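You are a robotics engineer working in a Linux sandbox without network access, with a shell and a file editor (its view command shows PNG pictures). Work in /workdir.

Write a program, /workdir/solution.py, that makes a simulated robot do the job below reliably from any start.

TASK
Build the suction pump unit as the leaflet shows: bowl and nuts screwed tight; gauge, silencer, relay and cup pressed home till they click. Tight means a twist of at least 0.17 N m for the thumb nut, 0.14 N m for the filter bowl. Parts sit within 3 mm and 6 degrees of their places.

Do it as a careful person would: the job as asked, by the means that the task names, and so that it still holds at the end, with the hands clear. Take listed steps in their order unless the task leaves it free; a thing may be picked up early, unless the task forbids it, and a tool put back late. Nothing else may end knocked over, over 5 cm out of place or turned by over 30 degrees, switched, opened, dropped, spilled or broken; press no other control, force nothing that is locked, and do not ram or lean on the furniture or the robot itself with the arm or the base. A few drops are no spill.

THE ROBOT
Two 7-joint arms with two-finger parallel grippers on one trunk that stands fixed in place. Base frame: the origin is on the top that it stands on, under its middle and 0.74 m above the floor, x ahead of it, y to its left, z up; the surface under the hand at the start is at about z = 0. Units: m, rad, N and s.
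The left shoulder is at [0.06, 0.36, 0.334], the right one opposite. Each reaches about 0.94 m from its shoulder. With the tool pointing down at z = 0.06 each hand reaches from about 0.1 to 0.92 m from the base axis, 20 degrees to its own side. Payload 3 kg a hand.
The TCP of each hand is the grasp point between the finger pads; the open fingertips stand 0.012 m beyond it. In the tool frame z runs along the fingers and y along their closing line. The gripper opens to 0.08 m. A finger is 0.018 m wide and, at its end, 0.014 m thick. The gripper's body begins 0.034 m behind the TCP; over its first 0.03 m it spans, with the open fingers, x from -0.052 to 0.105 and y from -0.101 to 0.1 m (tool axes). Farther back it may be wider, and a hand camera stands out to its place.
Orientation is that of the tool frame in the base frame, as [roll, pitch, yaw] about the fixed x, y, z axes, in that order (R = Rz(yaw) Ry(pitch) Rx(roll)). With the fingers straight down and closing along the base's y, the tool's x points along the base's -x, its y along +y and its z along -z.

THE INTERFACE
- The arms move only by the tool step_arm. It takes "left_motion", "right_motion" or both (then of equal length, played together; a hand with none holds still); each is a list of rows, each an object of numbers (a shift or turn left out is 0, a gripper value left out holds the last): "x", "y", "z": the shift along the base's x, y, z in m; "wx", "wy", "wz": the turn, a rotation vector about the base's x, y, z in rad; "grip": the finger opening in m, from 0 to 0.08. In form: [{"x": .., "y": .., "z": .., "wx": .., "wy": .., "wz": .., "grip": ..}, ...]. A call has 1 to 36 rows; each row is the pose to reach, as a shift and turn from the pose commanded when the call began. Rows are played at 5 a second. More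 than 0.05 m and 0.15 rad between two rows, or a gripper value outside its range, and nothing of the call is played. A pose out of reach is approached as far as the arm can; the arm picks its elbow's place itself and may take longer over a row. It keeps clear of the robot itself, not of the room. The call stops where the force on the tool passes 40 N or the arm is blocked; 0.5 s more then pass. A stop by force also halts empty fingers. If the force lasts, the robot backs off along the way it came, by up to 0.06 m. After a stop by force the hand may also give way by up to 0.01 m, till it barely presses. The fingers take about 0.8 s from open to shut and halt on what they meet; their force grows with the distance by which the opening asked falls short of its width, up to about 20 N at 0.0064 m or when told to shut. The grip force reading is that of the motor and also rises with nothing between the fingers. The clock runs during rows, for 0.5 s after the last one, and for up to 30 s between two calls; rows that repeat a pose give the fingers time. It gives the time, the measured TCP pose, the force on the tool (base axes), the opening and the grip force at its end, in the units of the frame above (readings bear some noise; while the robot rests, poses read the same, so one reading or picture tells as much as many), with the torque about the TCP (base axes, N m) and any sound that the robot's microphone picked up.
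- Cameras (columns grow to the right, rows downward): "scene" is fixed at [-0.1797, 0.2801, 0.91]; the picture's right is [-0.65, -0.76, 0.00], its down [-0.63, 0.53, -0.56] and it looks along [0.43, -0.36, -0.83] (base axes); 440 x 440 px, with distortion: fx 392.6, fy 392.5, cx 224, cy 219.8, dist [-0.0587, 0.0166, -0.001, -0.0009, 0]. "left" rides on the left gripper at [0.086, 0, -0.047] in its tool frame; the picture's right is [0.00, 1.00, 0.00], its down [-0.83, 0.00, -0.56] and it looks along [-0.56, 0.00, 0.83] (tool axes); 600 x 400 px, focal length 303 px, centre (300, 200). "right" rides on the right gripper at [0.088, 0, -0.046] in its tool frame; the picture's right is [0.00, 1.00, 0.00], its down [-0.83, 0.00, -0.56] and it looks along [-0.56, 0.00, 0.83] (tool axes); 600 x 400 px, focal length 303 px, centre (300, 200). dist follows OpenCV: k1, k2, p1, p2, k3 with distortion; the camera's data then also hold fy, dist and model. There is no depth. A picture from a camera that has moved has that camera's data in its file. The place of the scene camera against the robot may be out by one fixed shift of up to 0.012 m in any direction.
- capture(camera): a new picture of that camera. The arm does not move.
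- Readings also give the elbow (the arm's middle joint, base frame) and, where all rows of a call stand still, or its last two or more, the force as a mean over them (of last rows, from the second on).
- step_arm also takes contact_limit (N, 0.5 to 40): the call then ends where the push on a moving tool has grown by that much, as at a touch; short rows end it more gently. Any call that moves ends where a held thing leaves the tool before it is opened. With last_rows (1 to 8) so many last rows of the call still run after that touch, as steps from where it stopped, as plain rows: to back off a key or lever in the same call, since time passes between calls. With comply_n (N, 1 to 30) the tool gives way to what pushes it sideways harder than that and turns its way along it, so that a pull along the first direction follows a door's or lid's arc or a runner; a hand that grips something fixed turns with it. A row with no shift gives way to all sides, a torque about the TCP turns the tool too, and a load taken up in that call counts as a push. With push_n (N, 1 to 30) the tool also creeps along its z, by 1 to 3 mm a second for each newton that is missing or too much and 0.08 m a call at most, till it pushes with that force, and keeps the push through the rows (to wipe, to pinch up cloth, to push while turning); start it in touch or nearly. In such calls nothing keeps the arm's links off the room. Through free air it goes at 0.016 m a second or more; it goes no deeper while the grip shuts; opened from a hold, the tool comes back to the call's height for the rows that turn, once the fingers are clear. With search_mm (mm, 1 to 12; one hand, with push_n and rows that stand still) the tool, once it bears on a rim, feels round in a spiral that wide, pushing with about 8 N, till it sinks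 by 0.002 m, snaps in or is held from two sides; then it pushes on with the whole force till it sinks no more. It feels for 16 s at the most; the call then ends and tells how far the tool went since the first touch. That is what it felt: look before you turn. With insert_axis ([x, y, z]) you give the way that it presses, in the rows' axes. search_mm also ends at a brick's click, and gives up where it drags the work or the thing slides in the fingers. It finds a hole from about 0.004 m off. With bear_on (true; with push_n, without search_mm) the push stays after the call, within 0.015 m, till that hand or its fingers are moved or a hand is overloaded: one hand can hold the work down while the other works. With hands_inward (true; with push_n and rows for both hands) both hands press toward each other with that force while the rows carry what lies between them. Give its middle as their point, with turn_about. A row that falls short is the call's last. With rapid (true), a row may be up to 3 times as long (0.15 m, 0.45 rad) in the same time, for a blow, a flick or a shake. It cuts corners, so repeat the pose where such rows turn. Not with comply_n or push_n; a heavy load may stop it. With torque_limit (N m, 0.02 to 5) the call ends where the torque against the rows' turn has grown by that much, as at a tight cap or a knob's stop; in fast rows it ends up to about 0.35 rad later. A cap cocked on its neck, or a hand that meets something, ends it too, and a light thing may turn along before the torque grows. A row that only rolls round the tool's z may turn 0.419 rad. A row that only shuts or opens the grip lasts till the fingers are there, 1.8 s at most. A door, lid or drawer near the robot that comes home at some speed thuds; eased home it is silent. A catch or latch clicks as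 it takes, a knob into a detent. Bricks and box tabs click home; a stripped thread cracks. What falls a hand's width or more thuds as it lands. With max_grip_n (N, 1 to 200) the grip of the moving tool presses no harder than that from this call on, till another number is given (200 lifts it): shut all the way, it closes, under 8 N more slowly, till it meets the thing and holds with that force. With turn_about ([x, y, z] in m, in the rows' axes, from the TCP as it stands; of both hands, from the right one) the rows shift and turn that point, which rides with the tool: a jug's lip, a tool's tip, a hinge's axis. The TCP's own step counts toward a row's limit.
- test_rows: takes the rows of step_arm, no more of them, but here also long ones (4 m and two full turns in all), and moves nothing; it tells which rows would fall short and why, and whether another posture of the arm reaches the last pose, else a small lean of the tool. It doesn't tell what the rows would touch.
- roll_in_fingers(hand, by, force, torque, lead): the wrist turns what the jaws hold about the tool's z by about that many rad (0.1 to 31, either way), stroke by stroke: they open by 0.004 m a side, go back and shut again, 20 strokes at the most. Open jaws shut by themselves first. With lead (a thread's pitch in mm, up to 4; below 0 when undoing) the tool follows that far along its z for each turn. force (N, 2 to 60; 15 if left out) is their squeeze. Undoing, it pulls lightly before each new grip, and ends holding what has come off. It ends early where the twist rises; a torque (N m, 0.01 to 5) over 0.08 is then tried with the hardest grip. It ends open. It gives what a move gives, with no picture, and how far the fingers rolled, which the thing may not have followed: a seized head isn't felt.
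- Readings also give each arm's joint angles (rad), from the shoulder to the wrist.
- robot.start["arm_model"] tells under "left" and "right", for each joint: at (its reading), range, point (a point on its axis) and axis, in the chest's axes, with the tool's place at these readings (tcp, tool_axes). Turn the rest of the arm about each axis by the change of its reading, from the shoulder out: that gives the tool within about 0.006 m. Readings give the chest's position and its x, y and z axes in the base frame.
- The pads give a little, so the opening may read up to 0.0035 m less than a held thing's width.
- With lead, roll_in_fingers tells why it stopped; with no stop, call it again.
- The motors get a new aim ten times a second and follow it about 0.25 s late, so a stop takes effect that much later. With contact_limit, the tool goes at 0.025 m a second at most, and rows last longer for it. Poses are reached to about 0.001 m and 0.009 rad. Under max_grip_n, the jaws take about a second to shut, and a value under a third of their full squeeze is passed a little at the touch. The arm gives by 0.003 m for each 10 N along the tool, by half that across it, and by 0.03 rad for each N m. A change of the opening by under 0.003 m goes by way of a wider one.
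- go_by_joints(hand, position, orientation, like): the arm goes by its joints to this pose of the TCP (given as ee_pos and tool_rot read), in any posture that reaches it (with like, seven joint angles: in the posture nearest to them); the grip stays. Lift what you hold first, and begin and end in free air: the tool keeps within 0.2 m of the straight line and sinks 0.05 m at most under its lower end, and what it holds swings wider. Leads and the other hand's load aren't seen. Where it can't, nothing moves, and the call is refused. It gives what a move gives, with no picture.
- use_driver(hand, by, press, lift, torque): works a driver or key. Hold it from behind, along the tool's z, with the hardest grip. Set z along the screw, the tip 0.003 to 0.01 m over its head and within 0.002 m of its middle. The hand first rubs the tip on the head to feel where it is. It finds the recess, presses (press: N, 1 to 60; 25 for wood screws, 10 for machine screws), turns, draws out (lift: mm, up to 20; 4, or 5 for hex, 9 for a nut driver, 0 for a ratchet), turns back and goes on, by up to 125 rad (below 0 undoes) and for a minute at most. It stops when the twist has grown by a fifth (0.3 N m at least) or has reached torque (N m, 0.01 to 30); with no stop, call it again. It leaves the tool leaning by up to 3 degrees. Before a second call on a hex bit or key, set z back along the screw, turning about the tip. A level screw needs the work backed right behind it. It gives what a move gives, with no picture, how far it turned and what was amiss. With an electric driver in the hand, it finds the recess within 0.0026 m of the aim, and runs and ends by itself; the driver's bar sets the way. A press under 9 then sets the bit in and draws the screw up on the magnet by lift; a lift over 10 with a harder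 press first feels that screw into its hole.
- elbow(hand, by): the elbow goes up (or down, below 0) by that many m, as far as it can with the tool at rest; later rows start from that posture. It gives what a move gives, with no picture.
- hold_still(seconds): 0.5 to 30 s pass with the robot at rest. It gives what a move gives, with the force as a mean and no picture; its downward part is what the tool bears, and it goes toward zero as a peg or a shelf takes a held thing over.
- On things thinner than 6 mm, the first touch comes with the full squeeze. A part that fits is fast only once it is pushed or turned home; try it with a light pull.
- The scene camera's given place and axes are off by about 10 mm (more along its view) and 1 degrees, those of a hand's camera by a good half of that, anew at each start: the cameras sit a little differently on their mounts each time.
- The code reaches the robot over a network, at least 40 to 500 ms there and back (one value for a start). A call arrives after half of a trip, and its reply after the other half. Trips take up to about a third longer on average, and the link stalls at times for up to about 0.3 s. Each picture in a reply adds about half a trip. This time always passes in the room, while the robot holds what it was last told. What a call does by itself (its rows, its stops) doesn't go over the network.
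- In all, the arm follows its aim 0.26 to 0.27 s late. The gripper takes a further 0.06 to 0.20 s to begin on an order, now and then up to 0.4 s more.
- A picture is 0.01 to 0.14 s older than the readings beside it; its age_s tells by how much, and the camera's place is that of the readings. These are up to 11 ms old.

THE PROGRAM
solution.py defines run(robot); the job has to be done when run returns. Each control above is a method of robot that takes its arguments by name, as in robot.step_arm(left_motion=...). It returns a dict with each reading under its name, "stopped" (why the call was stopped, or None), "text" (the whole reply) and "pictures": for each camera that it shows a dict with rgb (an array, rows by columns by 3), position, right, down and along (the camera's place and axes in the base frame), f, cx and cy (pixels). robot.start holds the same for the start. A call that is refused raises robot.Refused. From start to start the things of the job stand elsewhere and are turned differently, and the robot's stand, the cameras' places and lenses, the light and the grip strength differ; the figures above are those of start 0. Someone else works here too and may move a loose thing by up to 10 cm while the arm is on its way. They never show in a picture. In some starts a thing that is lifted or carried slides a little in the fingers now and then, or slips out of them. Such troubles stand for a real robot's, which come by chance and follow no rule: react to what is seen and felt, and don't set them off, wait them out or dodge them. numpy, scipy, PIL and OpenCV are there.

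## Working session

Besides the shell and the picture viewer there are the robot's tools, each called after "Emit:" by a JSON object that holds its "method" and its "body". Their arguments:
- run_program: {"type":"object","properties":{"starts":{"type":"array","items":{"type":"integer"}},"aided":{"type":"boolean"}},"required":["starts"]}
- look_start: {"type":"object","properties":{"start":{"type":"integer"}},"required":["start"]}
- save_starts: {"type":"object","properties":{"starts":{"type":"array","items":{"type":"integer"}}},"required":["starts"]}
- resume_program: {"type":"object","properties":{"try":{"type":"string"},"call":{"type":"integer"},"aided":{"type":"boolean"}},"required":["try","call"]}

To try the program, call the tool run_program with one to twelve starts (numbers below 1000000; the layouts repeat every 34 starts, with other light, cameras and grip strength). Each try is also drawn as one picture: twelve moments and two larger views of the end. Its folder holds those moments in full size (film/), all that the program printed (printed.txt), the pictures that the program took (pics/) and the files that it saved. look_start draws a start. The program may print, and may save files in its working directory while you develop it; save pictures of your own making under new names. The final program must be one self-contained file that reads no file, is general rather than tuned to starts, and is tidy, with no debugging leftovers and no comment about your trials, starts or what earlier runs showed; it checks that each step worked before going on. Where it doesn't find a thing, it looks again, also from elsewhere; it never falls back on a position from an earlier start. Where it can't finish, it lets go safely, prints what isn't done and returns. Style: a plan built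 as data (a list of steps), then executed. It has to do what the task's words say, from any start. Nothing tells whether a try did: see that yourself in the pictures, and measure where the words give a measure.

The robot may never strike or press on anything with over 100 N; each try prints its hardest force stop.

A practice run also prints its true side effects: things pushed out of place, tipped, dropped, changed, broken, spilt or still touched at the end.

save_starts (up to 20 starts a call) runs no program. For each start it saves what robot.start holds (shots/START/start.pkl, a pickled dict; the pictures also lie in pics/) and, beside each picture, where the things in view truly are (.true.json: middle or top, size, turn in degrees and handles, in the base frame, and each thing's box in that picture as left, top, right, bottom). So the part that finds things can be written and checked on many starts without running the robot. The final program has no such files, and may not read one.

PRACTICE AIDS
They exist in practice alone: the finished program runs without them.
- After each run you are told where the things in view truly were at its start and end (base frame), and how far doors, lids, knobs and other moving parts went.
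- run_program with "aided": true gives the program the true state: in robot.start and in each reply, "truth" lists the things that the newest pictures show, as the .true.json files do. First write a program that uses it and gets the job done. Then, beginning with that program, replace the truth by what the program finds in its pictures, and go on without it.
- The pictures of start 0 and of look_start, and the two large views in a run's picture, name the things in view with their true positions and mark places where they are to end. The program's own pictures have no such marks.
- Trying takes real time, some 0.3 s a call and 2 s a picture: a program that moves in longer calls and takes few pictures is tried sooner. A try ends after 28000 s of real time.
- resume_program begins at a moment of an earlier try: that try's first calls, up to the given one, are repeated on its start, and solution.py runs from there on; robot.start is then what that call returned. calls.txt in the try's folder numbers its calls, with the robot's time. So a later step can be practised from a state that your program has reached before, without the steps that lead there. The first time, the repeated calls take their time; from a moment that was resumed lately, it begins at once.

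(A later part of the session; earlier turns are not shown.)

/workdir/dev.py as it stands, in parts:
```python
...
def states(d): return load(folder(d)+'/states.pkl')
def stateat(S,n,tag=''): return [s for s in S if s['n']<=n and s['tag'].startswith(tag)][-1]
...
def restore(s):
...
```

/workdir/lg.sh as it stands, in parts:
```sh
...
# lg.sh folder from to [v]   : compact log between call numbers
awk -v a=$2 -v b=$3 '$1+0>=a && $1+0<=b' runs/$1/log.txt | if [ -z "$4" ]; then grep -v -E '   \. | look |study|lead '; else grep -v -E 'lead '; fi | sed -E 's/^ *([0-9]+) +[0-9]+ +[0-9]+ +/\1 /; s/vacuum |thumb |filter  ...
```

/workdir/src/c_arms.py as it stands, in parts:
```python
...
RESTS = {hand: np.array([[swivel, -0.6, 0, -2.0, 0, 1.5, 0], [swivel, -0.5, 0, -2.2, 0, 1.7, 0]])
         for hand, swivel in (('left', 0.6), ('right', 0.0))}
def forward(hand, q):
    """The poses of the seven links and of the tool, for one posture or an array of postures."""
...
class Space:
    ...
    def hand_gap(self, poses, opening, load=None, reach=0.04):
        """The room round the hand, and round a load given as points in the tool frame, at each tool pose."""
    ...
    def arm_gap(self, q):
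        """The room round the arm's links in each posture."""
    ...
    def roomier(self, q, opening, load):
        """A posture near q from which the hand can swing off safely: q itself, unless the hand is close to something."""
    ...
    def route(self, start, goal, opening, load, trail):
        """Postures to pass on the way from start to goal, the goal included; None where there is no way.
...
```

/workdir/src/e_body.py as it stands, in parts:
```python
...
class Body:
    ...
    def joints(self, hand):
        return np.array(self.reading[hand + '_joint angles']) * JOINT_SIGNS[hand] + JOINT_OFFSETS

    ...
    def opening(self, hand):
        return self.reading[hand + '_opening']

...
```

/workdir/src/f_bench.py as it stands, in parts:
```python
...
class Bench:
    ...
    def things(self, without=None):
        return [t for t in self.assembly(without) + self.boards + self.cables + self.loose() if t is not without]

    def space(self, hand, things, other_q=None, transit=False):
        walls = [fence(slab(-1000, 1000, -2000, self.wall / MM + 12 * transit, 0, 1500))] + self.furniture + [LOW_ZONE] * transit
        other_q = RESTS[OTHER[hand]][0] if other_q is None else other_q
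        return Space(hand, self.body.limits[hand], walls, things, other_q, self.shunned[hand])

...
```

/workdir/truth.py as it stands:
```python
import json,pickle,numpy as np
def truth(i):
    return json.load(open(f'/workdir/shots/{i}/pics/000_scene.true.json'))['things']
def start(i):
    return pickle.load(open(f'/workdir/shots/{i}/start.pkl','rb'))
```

Emit:
{"method": "run_program", "body": {"starts": [443,445,446,447,449,450,452,453,461,468,474,475], "aided": true}}

```text
start 443: the program ran to its end; ended at 1701 s after 724 calls; force stops 0; side effects: none; picture: runs/035_start443/film.png
truly, at the start (base frame, m): pump chassis middle [0.275, -0.19, 0.041], turned 8.0 degrees; rubber pad middle [0.394, 0.218, 0.006], turned 83.0 degrees; vacuum pump middle [0.435, -0.041, 0.035], turned 118.0 degrees; clamp plate middle [0.44, 0.075, 0.023], turned -89.0 degrees; filter element middle [0.459, -0.289, 0.015], turned -77.0 degrees; thumb nut middle [0.47, -0.198, 0.007], turned 173.0 degrees; thumb nut middle [0.278, 0.027, 0.015], turned 141.0 degrees; thumb nut middle [0.119, -0.022, 0.007], turned -149.0 degrees; filter bowl middle [0.253, -0.351, 0.032], turned 63.0 degrees; relay middle [0.285, 0.116, 0.024], turned -160.0 degrees; suction cup middle [0.35, -0.491, 0.014], turned -147.0 degrees; leaflet middle [0.645, -0.212, 0.154], turned -84.0 degrees; large parts board middle [0.355, 0.074, 0.01], turned -89.0 degrees; small parts board middle [0.335, -0.395, 0.014], turned -90.0 degrees; red plug middle [0.41, 0.274, 0.008], turned -90.0 degrees
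truly, at the end (base frame, m): pump chassis middle [0.271, -0.187, 0.041], turned 9.0 degrees; rubber pad middle [0.216, -0.153, 0.015], turned -172.0 degrees; vacuum pump middle [0.216, -0.153, 0.051], turned -171.0 degrees; clamp plate middle [0.216, -0.152, 0.045], turned 9.0 degrees; filter element middle [0.302, -0.224, 0.048], turned -72.0 degrees; valve coil middle [0.368, -0.215, 0.052], turned 24.0 degrees; thumb nut middle [0.166, -0.161, 0.054], turned -174.0 degrees; thumb nut middle [0.265, -0.145, 0.054], turned 116.0 degrees; thumb nut middle [0.369, -0.214, 0.073], turned 176.0 degrees; filter bowl middle [0.303, -0.224, 0.049], turned 118.0 degrees; vacuum gauge middle [0.233, -0.235, 0.038], turned -151.0 degrees; bronze silencer middle [0.316, -0.137, 0.037], turned -37.0 degrees; relay middle [0.361, -0.13, 0.035], turned -171.0 degrees; suction cup middle [0.181, -0.243, 0.047], turned -127.0 degrees
The pump unit is built.

start 445: the program ran to its end; ended at 1792 s after 868 calls; force stops 0; side effects: none; picture: runs/035_start445/film.png
truly, at the start (base frame, m): pump chassis middle [0.314, -0.363, 0.041], turned -94.0 degrees; rubber pad middle [0.121, -0.181, 0.006], turned -126.0 degrees; vacuum pump middle [0.097, -0.222, 0.03], turned 109.0 degrees; clamp plate middle [0.43, -0.12, 0.023], turned -90.0 degrees; filter element middle [0.519, -0.664, 0.015], turned -97.0 degrees; valve coil middle [0.4, -0.712, 0.015], turned -57.0 degrees; thumb nut middle [0.433, -0.012, 0.01], turned 92.0 degrees; thumb nut middle [0.105, -0.057, 0.007], turned 12.0 degrees; thumb nut middle [0.329, -0.028, 0.015], turned -155.0 degrees; filter bowl middle [0.106, -0.63, 0.024], turned 172.0 degrees; vacuum gauge middle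 [0.163, -0.507, 0.021], turned -41.0 degrees; bronze silencer middle [0.47, -0.333, 0.022], turned -58.0 degrees; relay middle [0.312, 0.027, 0.016], turned 121.0 degrees; suction cup middle [0.131, -0.691, 0.014], turned 169.0 degrees; small parts board middle [0.335, -0.595, 0.014], turned -90.0 degrees; red plug middle [0.41, 0.074, 0.008], turned -90.0 degrees
truly, at the end (base frame, m): pump chassis middle [0.314, -0.362, 0.041], turned -95.0 degrees; rubber pad middle [0.36, -0.314, 0.015], turned -95.0 degrees; vacuum pump middle [0.36, -0.315, 0.051], turned 86.0 degrees; clamp plate middle [0.36, -0.316, 0.045], turned -95.0 degrees; filter element middle [0.27, -0.383, 0.048], turned -137.0 degrees; valve coil middle [0.264, -0.449, 0.052], turned -88.0 degrees; thumb nut middle [0.264, -0.45, 0.073], turned 123.0 degrees; thumb nut middle [0.363, -0.265, 0.054], turned 90.0 degrees; thumb nut middle [0.355, -0.365, 0.054], turned -177.0 degrees; filter bowl middle [0.27, -0.383, 0.049], turned 178.0 degrees; vacuum gauge middle [0.275, -0.313, 0.038], turned 52.0 degrees; bronze silencer middle [0.351, -0.417, 0.037], turned -73.0 degrees; relay middle [0.348, -0.462, 0.035], turned 86.0 degrees; suction cup middle [0.279, -0.261, 0.047], turned -165.0 degrees
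The pump unit is built.

start 446: the program ran to its end; ended at 1432 s after 673 calls; force stops 0; side effects: none; picture: runs/035_start446/film.png
truly, at the start (base frame, m): pump chassis middle [0.309, -0.115, 0.041], turned -97.0 degrees; rubber pad middle [0.14, 0.017, 0.006], turned -71.0 degrees; vacuum pump middle [0.117, 0.238, 0.03], turned 105.0 degrees; clamp plate middle [0.43, 0.13, 0.023], turned -90.0 degrees; filter element middle [0.461, -0.016, 0.015], turned -121.0 degrees; valve coil middle [0.084, -0.194, 0.015], turned -45.0 degrees; thumb nut middle [0.328, 0.128, 0.015], turned 124.0 degrees; thumb nut middle [0.465, 0.037, 0.015], turned -151.0 degrees; thumb nut middle [0.168, -0.126, 0.007], turned 170.0 degrees; filter bowl middle [0.463, -0.085, 0.024], turned -107.0 degrees; vacuum gauge middle [0.449, -0.317, 0.029], turned -115.0 degrees; bronze silencer middle [0.322, -0.288, 0.016], turned 59.0 degrees; relay middle [0.3, 0.289, 0.016], turned -36.0 degrees; suction cup middle [0.282, -0.484, 0.014], turned 101.0 degrees; leaflet middle [0.618, -0.214, 0.154], turned -90.0 degrees; red plug middle [0.41, 0.324, 0.008], turned -90.0 degrees
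truly, at the end (base frame, m): pump chassis middle [0.308, -0.113, 0.041], turned -97.0 degrees; rubber pad middle [0.355, -0.069, 0.015], turned 173.0 degrees; vacuum pump middle [0.356, -0.069, 0.051], turned -97.0 degrees; clamp plate middle [0.357, -0.069, 0.045], turned -97.0 degrees; filter element middle [0.264, -0.132, 0.048], turned -165.0 degrees; valve coil middle [0.255, -0.2, 0.052], turned -1.0 degrees; thumb nut middle [0.35, -0.118, 0.054], turned 59.0 degrees; thumb nut middle [0.362, -0.019, 0.054], turned -111.0 degrees; thumb nut middle [0.255, -0.199, 0.073], turned -160.0 degrees; filter bowl middle [0.263, -0.133, 0.049], turned -128.0 degrees; vacuum gauge middle [0.272, -0.063, 0.038], turned -85.0 degrees; bronze silencer middle [0.343, -0.17, 0.037], turned 36.0 degrees; relay middle [0.338, -0.215, 0.035], turned -7.0 degrees; suction cup middle [0.279, -0.011, 0.047], turned 53.0 degrees
The pump unit is built.

start 447: the program ran to its end; ended at 2425 s after 1216 calls; force stops 0; side effects: none; picture: runs/035_start447/film.png
truly, at the start (base frame, m): pump chassis middle [0.243, -0.174, 0.041], turned -91.0 degrees; rubber pad middle [0.213, -0.009, 0.013], turned 56.0 degrees; vacuum pump middle [0.132, 0.229, 0.03], turned -25.0 degrees; clamp plate middle [0.43, 0.08, 0.023], turned -90.0 degrees; filter element middle [0.403, -0.237, 0.015], turned 71.0 degrees; valve coil middle [0.492, -0.446, 0.015], turned -168.0 degrees; thumb nut middle [0.331, 0.163, 0.015], turned 161.0 degrees; thumb nut middle [0.38, -0.004, 0.015], turned -174.0 degrees; thumb nut middle [0.121, 0.001, 0.007], turned 97.0 degrees; filter bowl middle [0.43, -0.504, 0.017], turned -8.0 degrees; vacuum gauge middle [0.444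, -0.17, 0.021], turned 120.0 degrees; bronze silencer middle [0.298, -0.517, 0.022], turned -14.0 degrees; relay middle [0.318, 0.102, 0.024], turned -31.0 degrees; suction cup middle [0.365, -0.373, 0.022], turned -78.0 degrees; leaflet middle [0.643, -0.07, 0.154], turned -84.0 degrees; large parts board middle [0.345, 0.08, 0.01], turned -90.0 degrees
truly, at the end (base frame, m): pump chassis middle [0.243, -0.17, 0.041], turned -92.0 degrees; rubber pad middle [0.286, -0.122, 0.015], turned -3.0 degrees; vacuum pump middle [0.287, -0.122, 0.051], turned -92.0 degrees; clamp plate middle [0.286, -0.122, 0.045], turned -92.0 degrees; filter element middle [0.2, -0.193, 0.048], turned -99.0 degrees; valve coil middle [0.198, -0.26, 0.052], turned -146.0 degrees; thumb nut middle [0.285, -0.171, 0.054], turned 126.0 degrees; thumb nut middle [0.198, -0.26, 0.073], turned 28.0 degrees; thumb nut middle [0.289, -0.072, 0.054], turned 79.0 degrees; filter bowl middle [0.2, -0.194, 0.049], turned -8.0 degrees; vacuum gauge middle [0.203, -0.124, 0.038], turned -109.0 degrees; bronze silencer middle [0.283, -0.223, 0.037], turned 101.0 degrees; relay middle [0.282, -0.268, 0.035], turned -2.0 degrees; suction cup middle [0.205, -0.071, 0.047], turned -133.0 degrees
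The pump unit is built.

start 449: the program ran to its end; ended at 974 s after 445 calls; force stops 0; side effects: pump nut1 is still touched; picture: runs/035_start449/film.png
truly, at the start (base frame, m): pump chassis middle [0.301, -0.262, 0.041], turned -95.0 degrees; rubber pad middle [0.452, -0.207, 0.006], turned -83.0 degrees; vacuum pump middle [0.13, 0.082, 0.03], turned 140.0 degrees; clamp plate middle [0.43, -0.02, 0.023], turned -90.0 degrees; filter element middle [0.18, -0.453, 0.015], turned 178.0 degrees; valve coil middle [0.33, -0.616, 0.015], turned -65.0 degrees; thumb nut middle [0.127, -0.204, 0.007], turned 105.0 degrees; thumb nut middle [0.192, 0.141, 0.007], turned -43.0 degrees; thumb nut middle [0.291, 0.137, 0.007], turned 59.0 degrees; filter bowl middle [0.42, -0.559, 0.032], turned 149.0 degrees; vacuum gauge middle [0.456, -0.448, 0.021], turned 38.0 degrees; bronze silencer middle [0.253, -0.455, 0.016], turned 12.0 degrees; relay middle [0.181, -0.241, 0.016], turned -106.0 degrees; suction cup middle [0.227, -0.637, 0.014], turned 79.0 degrees; leaflet middle [0.628, -0.339, 0.154], turned -88.0 degrees; small parts board middle [0.335, -0.495, 0.014], turned -90.0 degrees
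truly, at the end (base frame, m): pump chassis middle [0.303, -0.26, 0.041], turned -94.0 degrees; vacuum pump middle [0.349, -0.213, 0.051], turned 85.0 degrees; clamp plate middle [0.349, -0.212, 0.045], turned -94.0 degrees; filter element middle [0.26, -0.282, 0.048], turned -83.0 degrees; valve coil middle [0.254, -0.349, 0.052], turned 130.0 degrees; thumb nut middle [0.359, 0.564, 0.581], turned -132.0 degrees; thumb nut middle [0.352, -0.164, 0.054], turned -48.0 degrees; thumb nut middle [0.345, -0.263, 0.054], turned 176.0 degrees; filter bowl middle [0.42, -0.559, 0.032], turned 149.0 degrees; vacuum gauge middle [0.456, -0.448, 0.021], turned 38.0 degrees; bronze silencer middle [0.253, -0.455, 0.016], turned 12.0 degrees; relay middle [0.181, -0.241, 0.016], turned -106.0 degrees; suction cup middle [0.227, -0.637, 0.014], turned 79.0 degrees
Stopped: the right arm found no way. Not done: thumb nut, filter bowl, bronze silencer, vacuum gauge, suction cup, relay
While clearing the hands: the right arm found no way.

start 450: the program ran to its end; ended at 1581 s after 718 calls; force stops 0; side effects: none; picture: runs/035_start450/film.png
truly, at the start (base frame, m): pump chassis middle [0.302, -0.265, 0.041], turned -93.0 degrees; rubber pad middle [0.107, 0.077, 0.011], turned -53.0 degrees; vacuum pump middle [0.107, 0.007, 0.034], turned 151.0 degrees; clamp plate middle [0.342, 0.0, 0.023], turned -85.0 degrees; filter element middle [0.182, -0.22, 0.015], turned -126.0 degrees; valve coil middle [0.321, -0.599, 0.013], turned 14.0 degrees; thumb nut middle [0.227, -0.099, 0.015], turned 121.0 degrees; thumb nut middle [0.432, -0.182, 0.007], turned 114.0 degrees; thumb nut middle [0.175, 0.035, 0.015], turned 36.0 degrees; filter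 bowl middle [0.165, -0.543, 0.024], turned 52.0 degrees; vacuum gauge middle [0.432, -0.62, 0.021], turned 79.0 degrees; bronze silencer middle [0.414, -0.4, 0.022], turned -145.0 degrees; relay middle [0.135, -0.203, 0.016], turned 151.0 degrees; suction cup middle [0.325, -0.486, 0.022], turned 40.0 degrees; leaflet middle [0.644, -0.242, 0.154], turned -94.0 degrees; small parts board middle [0.335, -0.495, 0.014], turned -90.0 degrees
truly, at the end (base frame, m): pump chassis middle [0.301, -0.26, 0.041], turned -92.0 degrees; rubber pad middle [0.344, -0.212, 0.015], turned -2.0 degrees; vacuum pump middle [0.346, -0.212, 0.051], turned 177.0 degrees; clamp plate middle [0.346, -0.213, 0.045], turned -92.0 degrees; filter element middle [0.258, -0.283, 0.048], turned -118.0 degrees; valve coil middle [0.256, -0.351, 0.052], turned -40.0 degrees; thumb nut middle [0.343, -0.262, 0.054], turned 150.0 degrees; thumb nut middle [0.256, -0.351, 0.073], turned 77.0 degrees; thumb nut middle [0.347, -0.162, 0.054], turned -14.0 degrees; filter bowl middle [0.259, -0.284, 0.049], turned -35.0 degrees; vacuum gauge middle [0.261, -0.214, 0.038], turned 153.0 degrees; bronze silencer middle [0.342, -0.314, 0.037], turned 155.0 degrees; relay middle [0.34, -0.359, 0.035], turned 88.0 degrees; suction cup middle [0.263, -0.161, 0.047], turned 135.0 degrees
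The pump unit is built.

start 452: the program ran to its end; ended at 1595 s after 706 calls; force stops 0; side effects: none; picture: runs/035_start452/film.png
truly, at the start (base frame, m): pump chassis middle [0.31, -0.17, 0.041], turned -90.0 degrees; rubber pad middle [0.429, -0.024, 0.013], turned 54.0 degrees; vacuum pump middle [0.349, 0.215, 0.03], turned -33.0 degrees; clamp plate middle [0.43, 0.08, 0.023], turned -90.0 degrees; filter element middle [0.187, -0.091, 0.015], turned 134.0 degrees; valve coil middle [0.184, -0.398, 0.023], turned 169.0 degrees; thumb nut middle [0.16, 0.058, 0.007], turned 56.0 degrees; thumb nut middle [0.169, -0.212, 0.007], turned 37.0 degrees; thumb nut middle [0.554, 0.184, 0.007], turned 60.0 degrees; filter bowl middle [0.465, -0.523, 0.024], turned -90.0 degrees; vacuum gauge middle [0.254, -0.467, 0.029], turned 60.0 degrees; bronze silencer middle [0.271, -0.363, 0.016], turned 87.0 degrees; relay middle [0.435, -0.283, 0.016], turned 6.0 degrees; suction cup middle [0.491, -0.362, 0.014], turned -100.0 degrees; leaflet middle [0.635, -0.23, 0.154], turned -91.0 degrees; small parts board middle [0.292, -0.405, 0.014], turned -91.0 degrees
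truly, at the end (base frame, m): pump chassis middle [0.31, -0.169, 0.041], turned -91.0 degrees; rubber pad middle [0.352, -0.12, 0.015], turned 89.0 degrees; vacuum pump middle [0.353, -0.12, 0.051], turned 0.0 degrees; clamp plate middle [0.353, -0.119, 0.045], turned -91.0 degrees; filter element middle [0.268, -0.193, 0.048], turned 131.0 degrees; valve coil middle [0.268, -0.261, 0.052], turned -87.0 degrees; thumb nut middle [0.267, -0.261, 0.073], turned 32.0 degrees; thumb nut middle [0.352, -0.169, 0.054], turned -47.0 degrees; filter bowl middle [0.268, -0.194, 0.049], turned -36.0 degrees; vacuum gauge middle [0.269, -0.124, 0.038], turned 97.0 degrees; bronze silencer middle [0.352, -0.221, 0.037], turned -48.0 degrees; relay middle [0.351, -0.266, 0.035], turned 89.0 degrees; suction cup middle [0.269, -0.071, 0.047], turned -43.0 degrees
The pump unit is built.

start 453: the program ran to its end; ended at 2064 s after 885 calls; force stops 0; side effects: none; picture: runs/035_start453/film.png
truly, at the start (base frame, m): pump chassis middle [0.299, -0.18, 0.041], turned 175.0 degrees; rubber pad middle [0.077, 0.149, 0.006], turned 19.0 degrees; vacuum pump middle [0.343, 0.101, 0.038], turned 14.0 degrees; clamp plate middle [0.43, 0.08, 0.023], turned -90.0 degrees; filter element middle [0.183, -0.357, 0.015], turned 92.0 degrees; valve coil middle [0.163, -0.427, 0.015], turned 27.0 degrees; thumb nut middle [0.105, -0.015, 0.007], turned -28.0 degrees; thumb nut middle [0.441, 0.187, 0.01], turned 120.0 degrees; thumb nut middle [0.228, 0.088, 0.015], turned 159.0 degrees; filter bowl middle [0.335, -0.529, 0.024], turned 0.0 degrees; vacuum gauge middle [0.497, -0.313, 0.021], turned -87.0 degrees; bronze silencer middle [0.276, -0.376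, 0.016], turned -91.0 degrees; relay middle [0.293, -0.06, 0.016], turned -107.0 degrees; suction cup middle [0.405, -0.499, 0.014], turned -66.0 degrees; leaflet middle [0.643, -0.142, 0.154], turned -92.0 degrees; small parts board middle [0.358, -0.376, 0.014], turned -84.0 degrees
truly, at the end (base frame, m): pump chassis middle [0.298, -0.18, 0.041], turned 175.0 degrees; rubber pad middle [0.343, -0.227, 0.015], turned -96.0 degrees; vacuum pump middle [0.343, -0.228, 0.051], turned -5.0 degrees; clamp plate middle [0.343, -0.227, 0.045], turned -5.0 degrees; filter element middle [0.276, -0.136, 0.048], turned 123.0 degrees; valve coil middle [0.21, -0.131, 0.052], turned 132.0 degrees; thumb nut middle [0.393, -0.231, 0.054], turned -96.0 degrees; thumb nut middle [0.294, -0.222, 0.054], turned -154.0 degrees; thumb nut middle [0.21, -0.13, 0.073], turned -63.0 degrees; filter bowl middle [0.277, -0.136, 0.049], turned -32.0 degrees; vacuum gauge middle [0.346, -0.143, 0.038], turned -163.0 degrees; bronze silencer middle [0.242, -0.217, 0.037], turned 109.0 degrees; relay middle [0.197, -0.213, 0.035], turned 174.0 degrees; suction cup middle [0.399, -0.148, 0.047], turned 107.0 degrees
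The pump unit is built.

start 461: the program ran to its end; ended at 1805 s after 871 calls; force stops 0; side effects: none; picture: runs/035_start461/film.png
truly, at the start (base frame, m): pump chassis middle [0.26, -0.22, 0.041], turned -90.0 degrees; rubber pad middle [0.133, 0.182, 0.006], turned -40.0 degrees; vacuum pump middle [0.013, -0.098, 0.03], turned 136.0 degrees; clamp plate middle [0.38, 0.03, 0.023], turned -90.0 degrees; filter element middle [0.445, -0.276, 0.015], turned -75.0 degrees; valve coil middle [0.29, -0.546, 0.023], turned 1.0 degrees; thumb nut middle [0.242, 0.038, 0.015], turned -128.0 degrees; thumb nut middle [0.303, 0.185, 0.007], turned 80.0 degrees; thumb nut middle [0.41, -0.108, 0.007], turned 134.0 degrees; filter bowl middle [0.125, -0.172, 0.024], turned 42.0 degrees; vacuum gauge middle [0.399, -0.183, 0.021], turned -108.0 degrees; bronze silencer middle [0.277, -0.472, 0.016], turned 60.0 degrees; relay middle [0.132, -0.087, 0.016], turned 149.0 degrees; suction cup middle [0.367, -0.508, 0.022], turned 51.0 degrees; leaflet middle [0.605, -0.171, 0.154], turned -89.0 degrees; small parts board middle [0.31, -0.486, 0.014], turned -113.0 degrees
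truly, at the end (base frame, m): pump chassis middle [0.26, -0.218, 0.041], turned -91.0 degrees; vacuum pump middle [0.303, -0.168, 0.051], turned -91.0 degrees; clamp plate middle [0.303, -0.169, 0.045], turned -91.0 degrees; filter element middle [0.218, -0.242, 0.048], turned -69.0 degrees; valve coil middle [0.217, -0.31, 0.052], turned -42.0 degrees; thumb nut middle [0.302, -0.219, 0.054], turned 163.0 degrees; thumb nut middle [0.217, -0.31, 0.073], turned -26.0 degrees; thumb nut middle [0.303, -0.119, 0.054], turned 46.0 degrees; filter bowl middle [0.218, -0.243, 0.049], turned 59.0 degrees; vacuum gauge middle [0.218, -0.173, 0.038], turned -114.0 degrees; bronze silencer middle [0.301, -0.271, 0.037], turned -147.0 degrees; relay middle [0.301, -0.316, 0.035], turned -91.0 degrees; suction cup middle [0.219, -0.12, 0.047], turned 57.0 degrees
The pump unit is built.

start 468: the program ran to its end; ended at 1822 s after 863 calls; force stops 0; side effects: none; picture: runs/035_start468/film.png
truly, at the start (base frame, m): pump chassis middle [0.262, -0.337, 0.041], turned 166.0 degrees; rubber pad middle [0.14, -0.076, 0.006], turned 51.0 degrees; vacuum pump middle [0.356, -0.165, 0.038], turned -102.0 degrees; clamp plate middle [0.43, -0.12, 0.023], turned -90.0 degrees; filter element middle [0.058, -0.493, 0.015], turned -4.0 degrees; valve coil middle [0.47, -0.432, 0.015], turned 76.0 degrees; thumb nut middle [0.084, -0.121, 0.007], turned -5.0 degrees; thumb nut middle [0.459, -0.021, 0.015], turned -109.0 degrees; thumb nut middle [0.251, -0.066, 0.015], turned -132.0 degrees; filter bowl middle [0.253, -0.548, 0.032], turned 123.0 degrees; vacuum gauge middle [0.173, -0.657, 0.021], turned -9.0 degrees; bronze silencer middle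 [0.458, -0.559, 0.022], turned 60.0 degrees; relay middle [0.461, -0.312, 0.016], turned -71.0 degrees; suction cup middle [0.392, -0.744, 0.014], turned -162.0 degrees; leaflet middle [0.626, -0.335, 0.154], turned -91.0 degrees; large parts board middle [0.345, -0.12, 0.01], turned -90.0 degrees
truly, at the end (base frame, m): pump chassis middle [0.318, -0.336, 0.041], turned -177.0 degrees; clamp plate middle [0.371, -0.375, 0.045], turned 3.0 degrees; filter element middle [0.292, -0.295, 0.048], turned 83.0 degrees; valve coil middle [0.225, -0.299, 0.052], turned -73.0 degrees; thumb nut middle [0.42, -0.372, 0.054], turned -176.0 degrees; thumb nut middle [0.224, -0.299, 0.073], turned 94.0 degrees; filter bowl middle [0.291, -0.295, 0.049], turned -177.0 degrees; bronze silencer middle [0.269, -0.381, 0.037], turned 168.0 degrees; relay middle [0.224, -0.383, 0.035], turned 3.0 degrees; suction cup middle [0.414, -0.289, 0.047], turned 101.0 degrees
The pump unit is built.

start 474: the program ran to its end; ended at 1678 s after 713 calls; force stops 0; side effects: none; picture: runs/035_start474/film.png
truly, at the start (base frame, m): pump chassis middle [0.31, -0.17, 0.041], turned -90.0 degrees; rubber pad middle [0.33, 0.078, 0.014], turned 17.0 degrees; vacuum pump middle [0.136, -0.215, 0.03], turned 100.0 degrees; clamp plate middle [0.434, 0.091, 0.023], turned -88.0 degrees; filter element middle [0.351, -0.528, 0.015], turned -112.0 degrees; valve coil middle [0.176, -0.278, 0.015], turned -93.0 degrees; thumb nut middle [0.189, 0.207, 0.007], turned -165.0 degrees; thumb nut middle [0.244, -0.013, 0.015], turned 146.0 degrees; thumb nut middle [0.106, 0.047, 0.007], turned 117.0 degrees; filter bowl middle [0.123, -0.134, 0.024], turned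 42.0 degrees; vacuum gauge middle [0.381, -0.438, 0.029], turned -106.0 degrees; bronze silencer middle [0.452, -0.216, 0.022], turned -114.0 degrees; relay middle [0.426, -0.022, 0.021], turned -38.0 degrees; suction cup middle [0.394, -0.547, 0.014], turned 171.0 degrees; leaflet middle [0.641, -0.128, 0.154], turned -89.0 degrees; small parts board middle [0.368, -0.391, 0.014], turned -91.0 degrees
truly, at the end (base frame, m): pump chassis middle [0.31, -0.166, 0.041], turned -91.0 degrees; rubber pad middle [0.354, -0.118, 0.015], turned -1.0 degrees; vacuum pump middle [0.353, -0.117, 0.051], turned 178.0 degrees; clamp plate middle [0.354, -0.117, 0.045], turned -91.0 degrees; filter element middle [0.268, -0.191, 0.048], turned -161.0 degrees; valve coil middle [0.266, -0.256, 0.052], turned 171.0 degrees; thumb nut middle [0.266, -0.257, 0.073], turned 153.0 degrees; thumb nut middle [0.355, -0.067, 0.054], turned 85.0 degrees; thumb nut middle [0.352, -0.167, 0.054], turned 74.0 degrees; filter bowl middle [0.268, -0.19, 0.049], turned 85.0 degrees; vacuum gauge middle [0.27, -0.12, 0.038], turned -29.0 degrees; bronze silencer middle [0.351, -0.219, 0.037], turned -106.0 degrees; relay middle [0.35, -0.264, 0.035], turned 87.0 degrees; suction cup middle [0.271, -0.067, 0.047], turned 124.0 degrees
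The pump unit is built.

start 475: the program ran to its end; ended at 1807 s after 763 calls; force stops 0; side effects: none; picture: runs/035_start475/film.png
truly, at the start (base frame, m): pump chassis middle [0.341, -0.177, 0.041], turned -94.0 degrees; rubber pad middle [0.114, -0.057, 0.006], turned 119.0 degrees; vacuum pump middle [0.16, 0.043, 0.03], turned -96.0 degrees; clamp plate middle [0.43, 0.08, 0.023], turned -90.0 degrees; filter element middle [0.395, -0.522, 0.015], turned 132.0 degrees; valve coil middle [0.178, -0.1, 0.015], turned 92.0 degrees; thumb nut middle [0.354, 0.161, 0.015], turned -25.0 degrees; thumb nut middle [0.223, 0.142, 0.015], turned -116.0 degrees; thumb nut middle [0.414, 0.212, 0.007], turned 17.0 degrees; filter bowl middle [0.105, -0.226, 0.024], turned 73.0 degrees; vacuum gauge middle [0.461, -0.451, 0.021], turned -78.0 degrees; bronze silencer middle [0.388, -0.402, 0.016], turned -58.0 degrees; relay middle [0.203, -0.225, 0.016], turned 160.0 degrees; suction cup middle [0.148, -0.164, 0.014], turned -14.0 degrees; leaflet middle [0.643, -0.2, 0.154], turned -91.0 degrees; small parts board middle [0.335, -0.395, 0.014], turned -90.0 degrees
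truly, at the end (base frame, m): pump chassis middle [0.34, -0.177, 0.041], turned -94.0 degrees; rubber pad middle [0.384, -0.129, 0.015], turned 86.0 degrees; vacuum pump middle [0.385, -0.13, 0.051], turned 176.0 degrees; clamp plate middle [0.386, -0.131, 0.045], turned -94.0 degrees; filter element middle [0.296, -0.199, 0.048], turned 71.0 degrees; valve coil middle [0.291, -0.265, 0.052], turned 74.0 degrees; thumb nut middle [0.389, -0.08, 0.054], turned -91.0 degrees; thumb nut middle [0.382, -0.18, 0.054], turned 177.0 degrees; thumb nut middle [0.291, -0.265, 0.073], turned 43.0 degrees; filter bowl middle [0.296, -0.199, 0.049], turned 87.0 degrees; vacuum gauge middle [0.301, -0.129, 0.038], turned -12.0 degrees; bronze silencer middle [0.378, -0.232, 0.037], turned -170.0 degrees; relay middle [0.374, -0.277, 0.035], turned 176.0 degrees; suction cup middle [0.305, -0.076, 0.047], turned -4.0 degrees
The pump unit is built.
```

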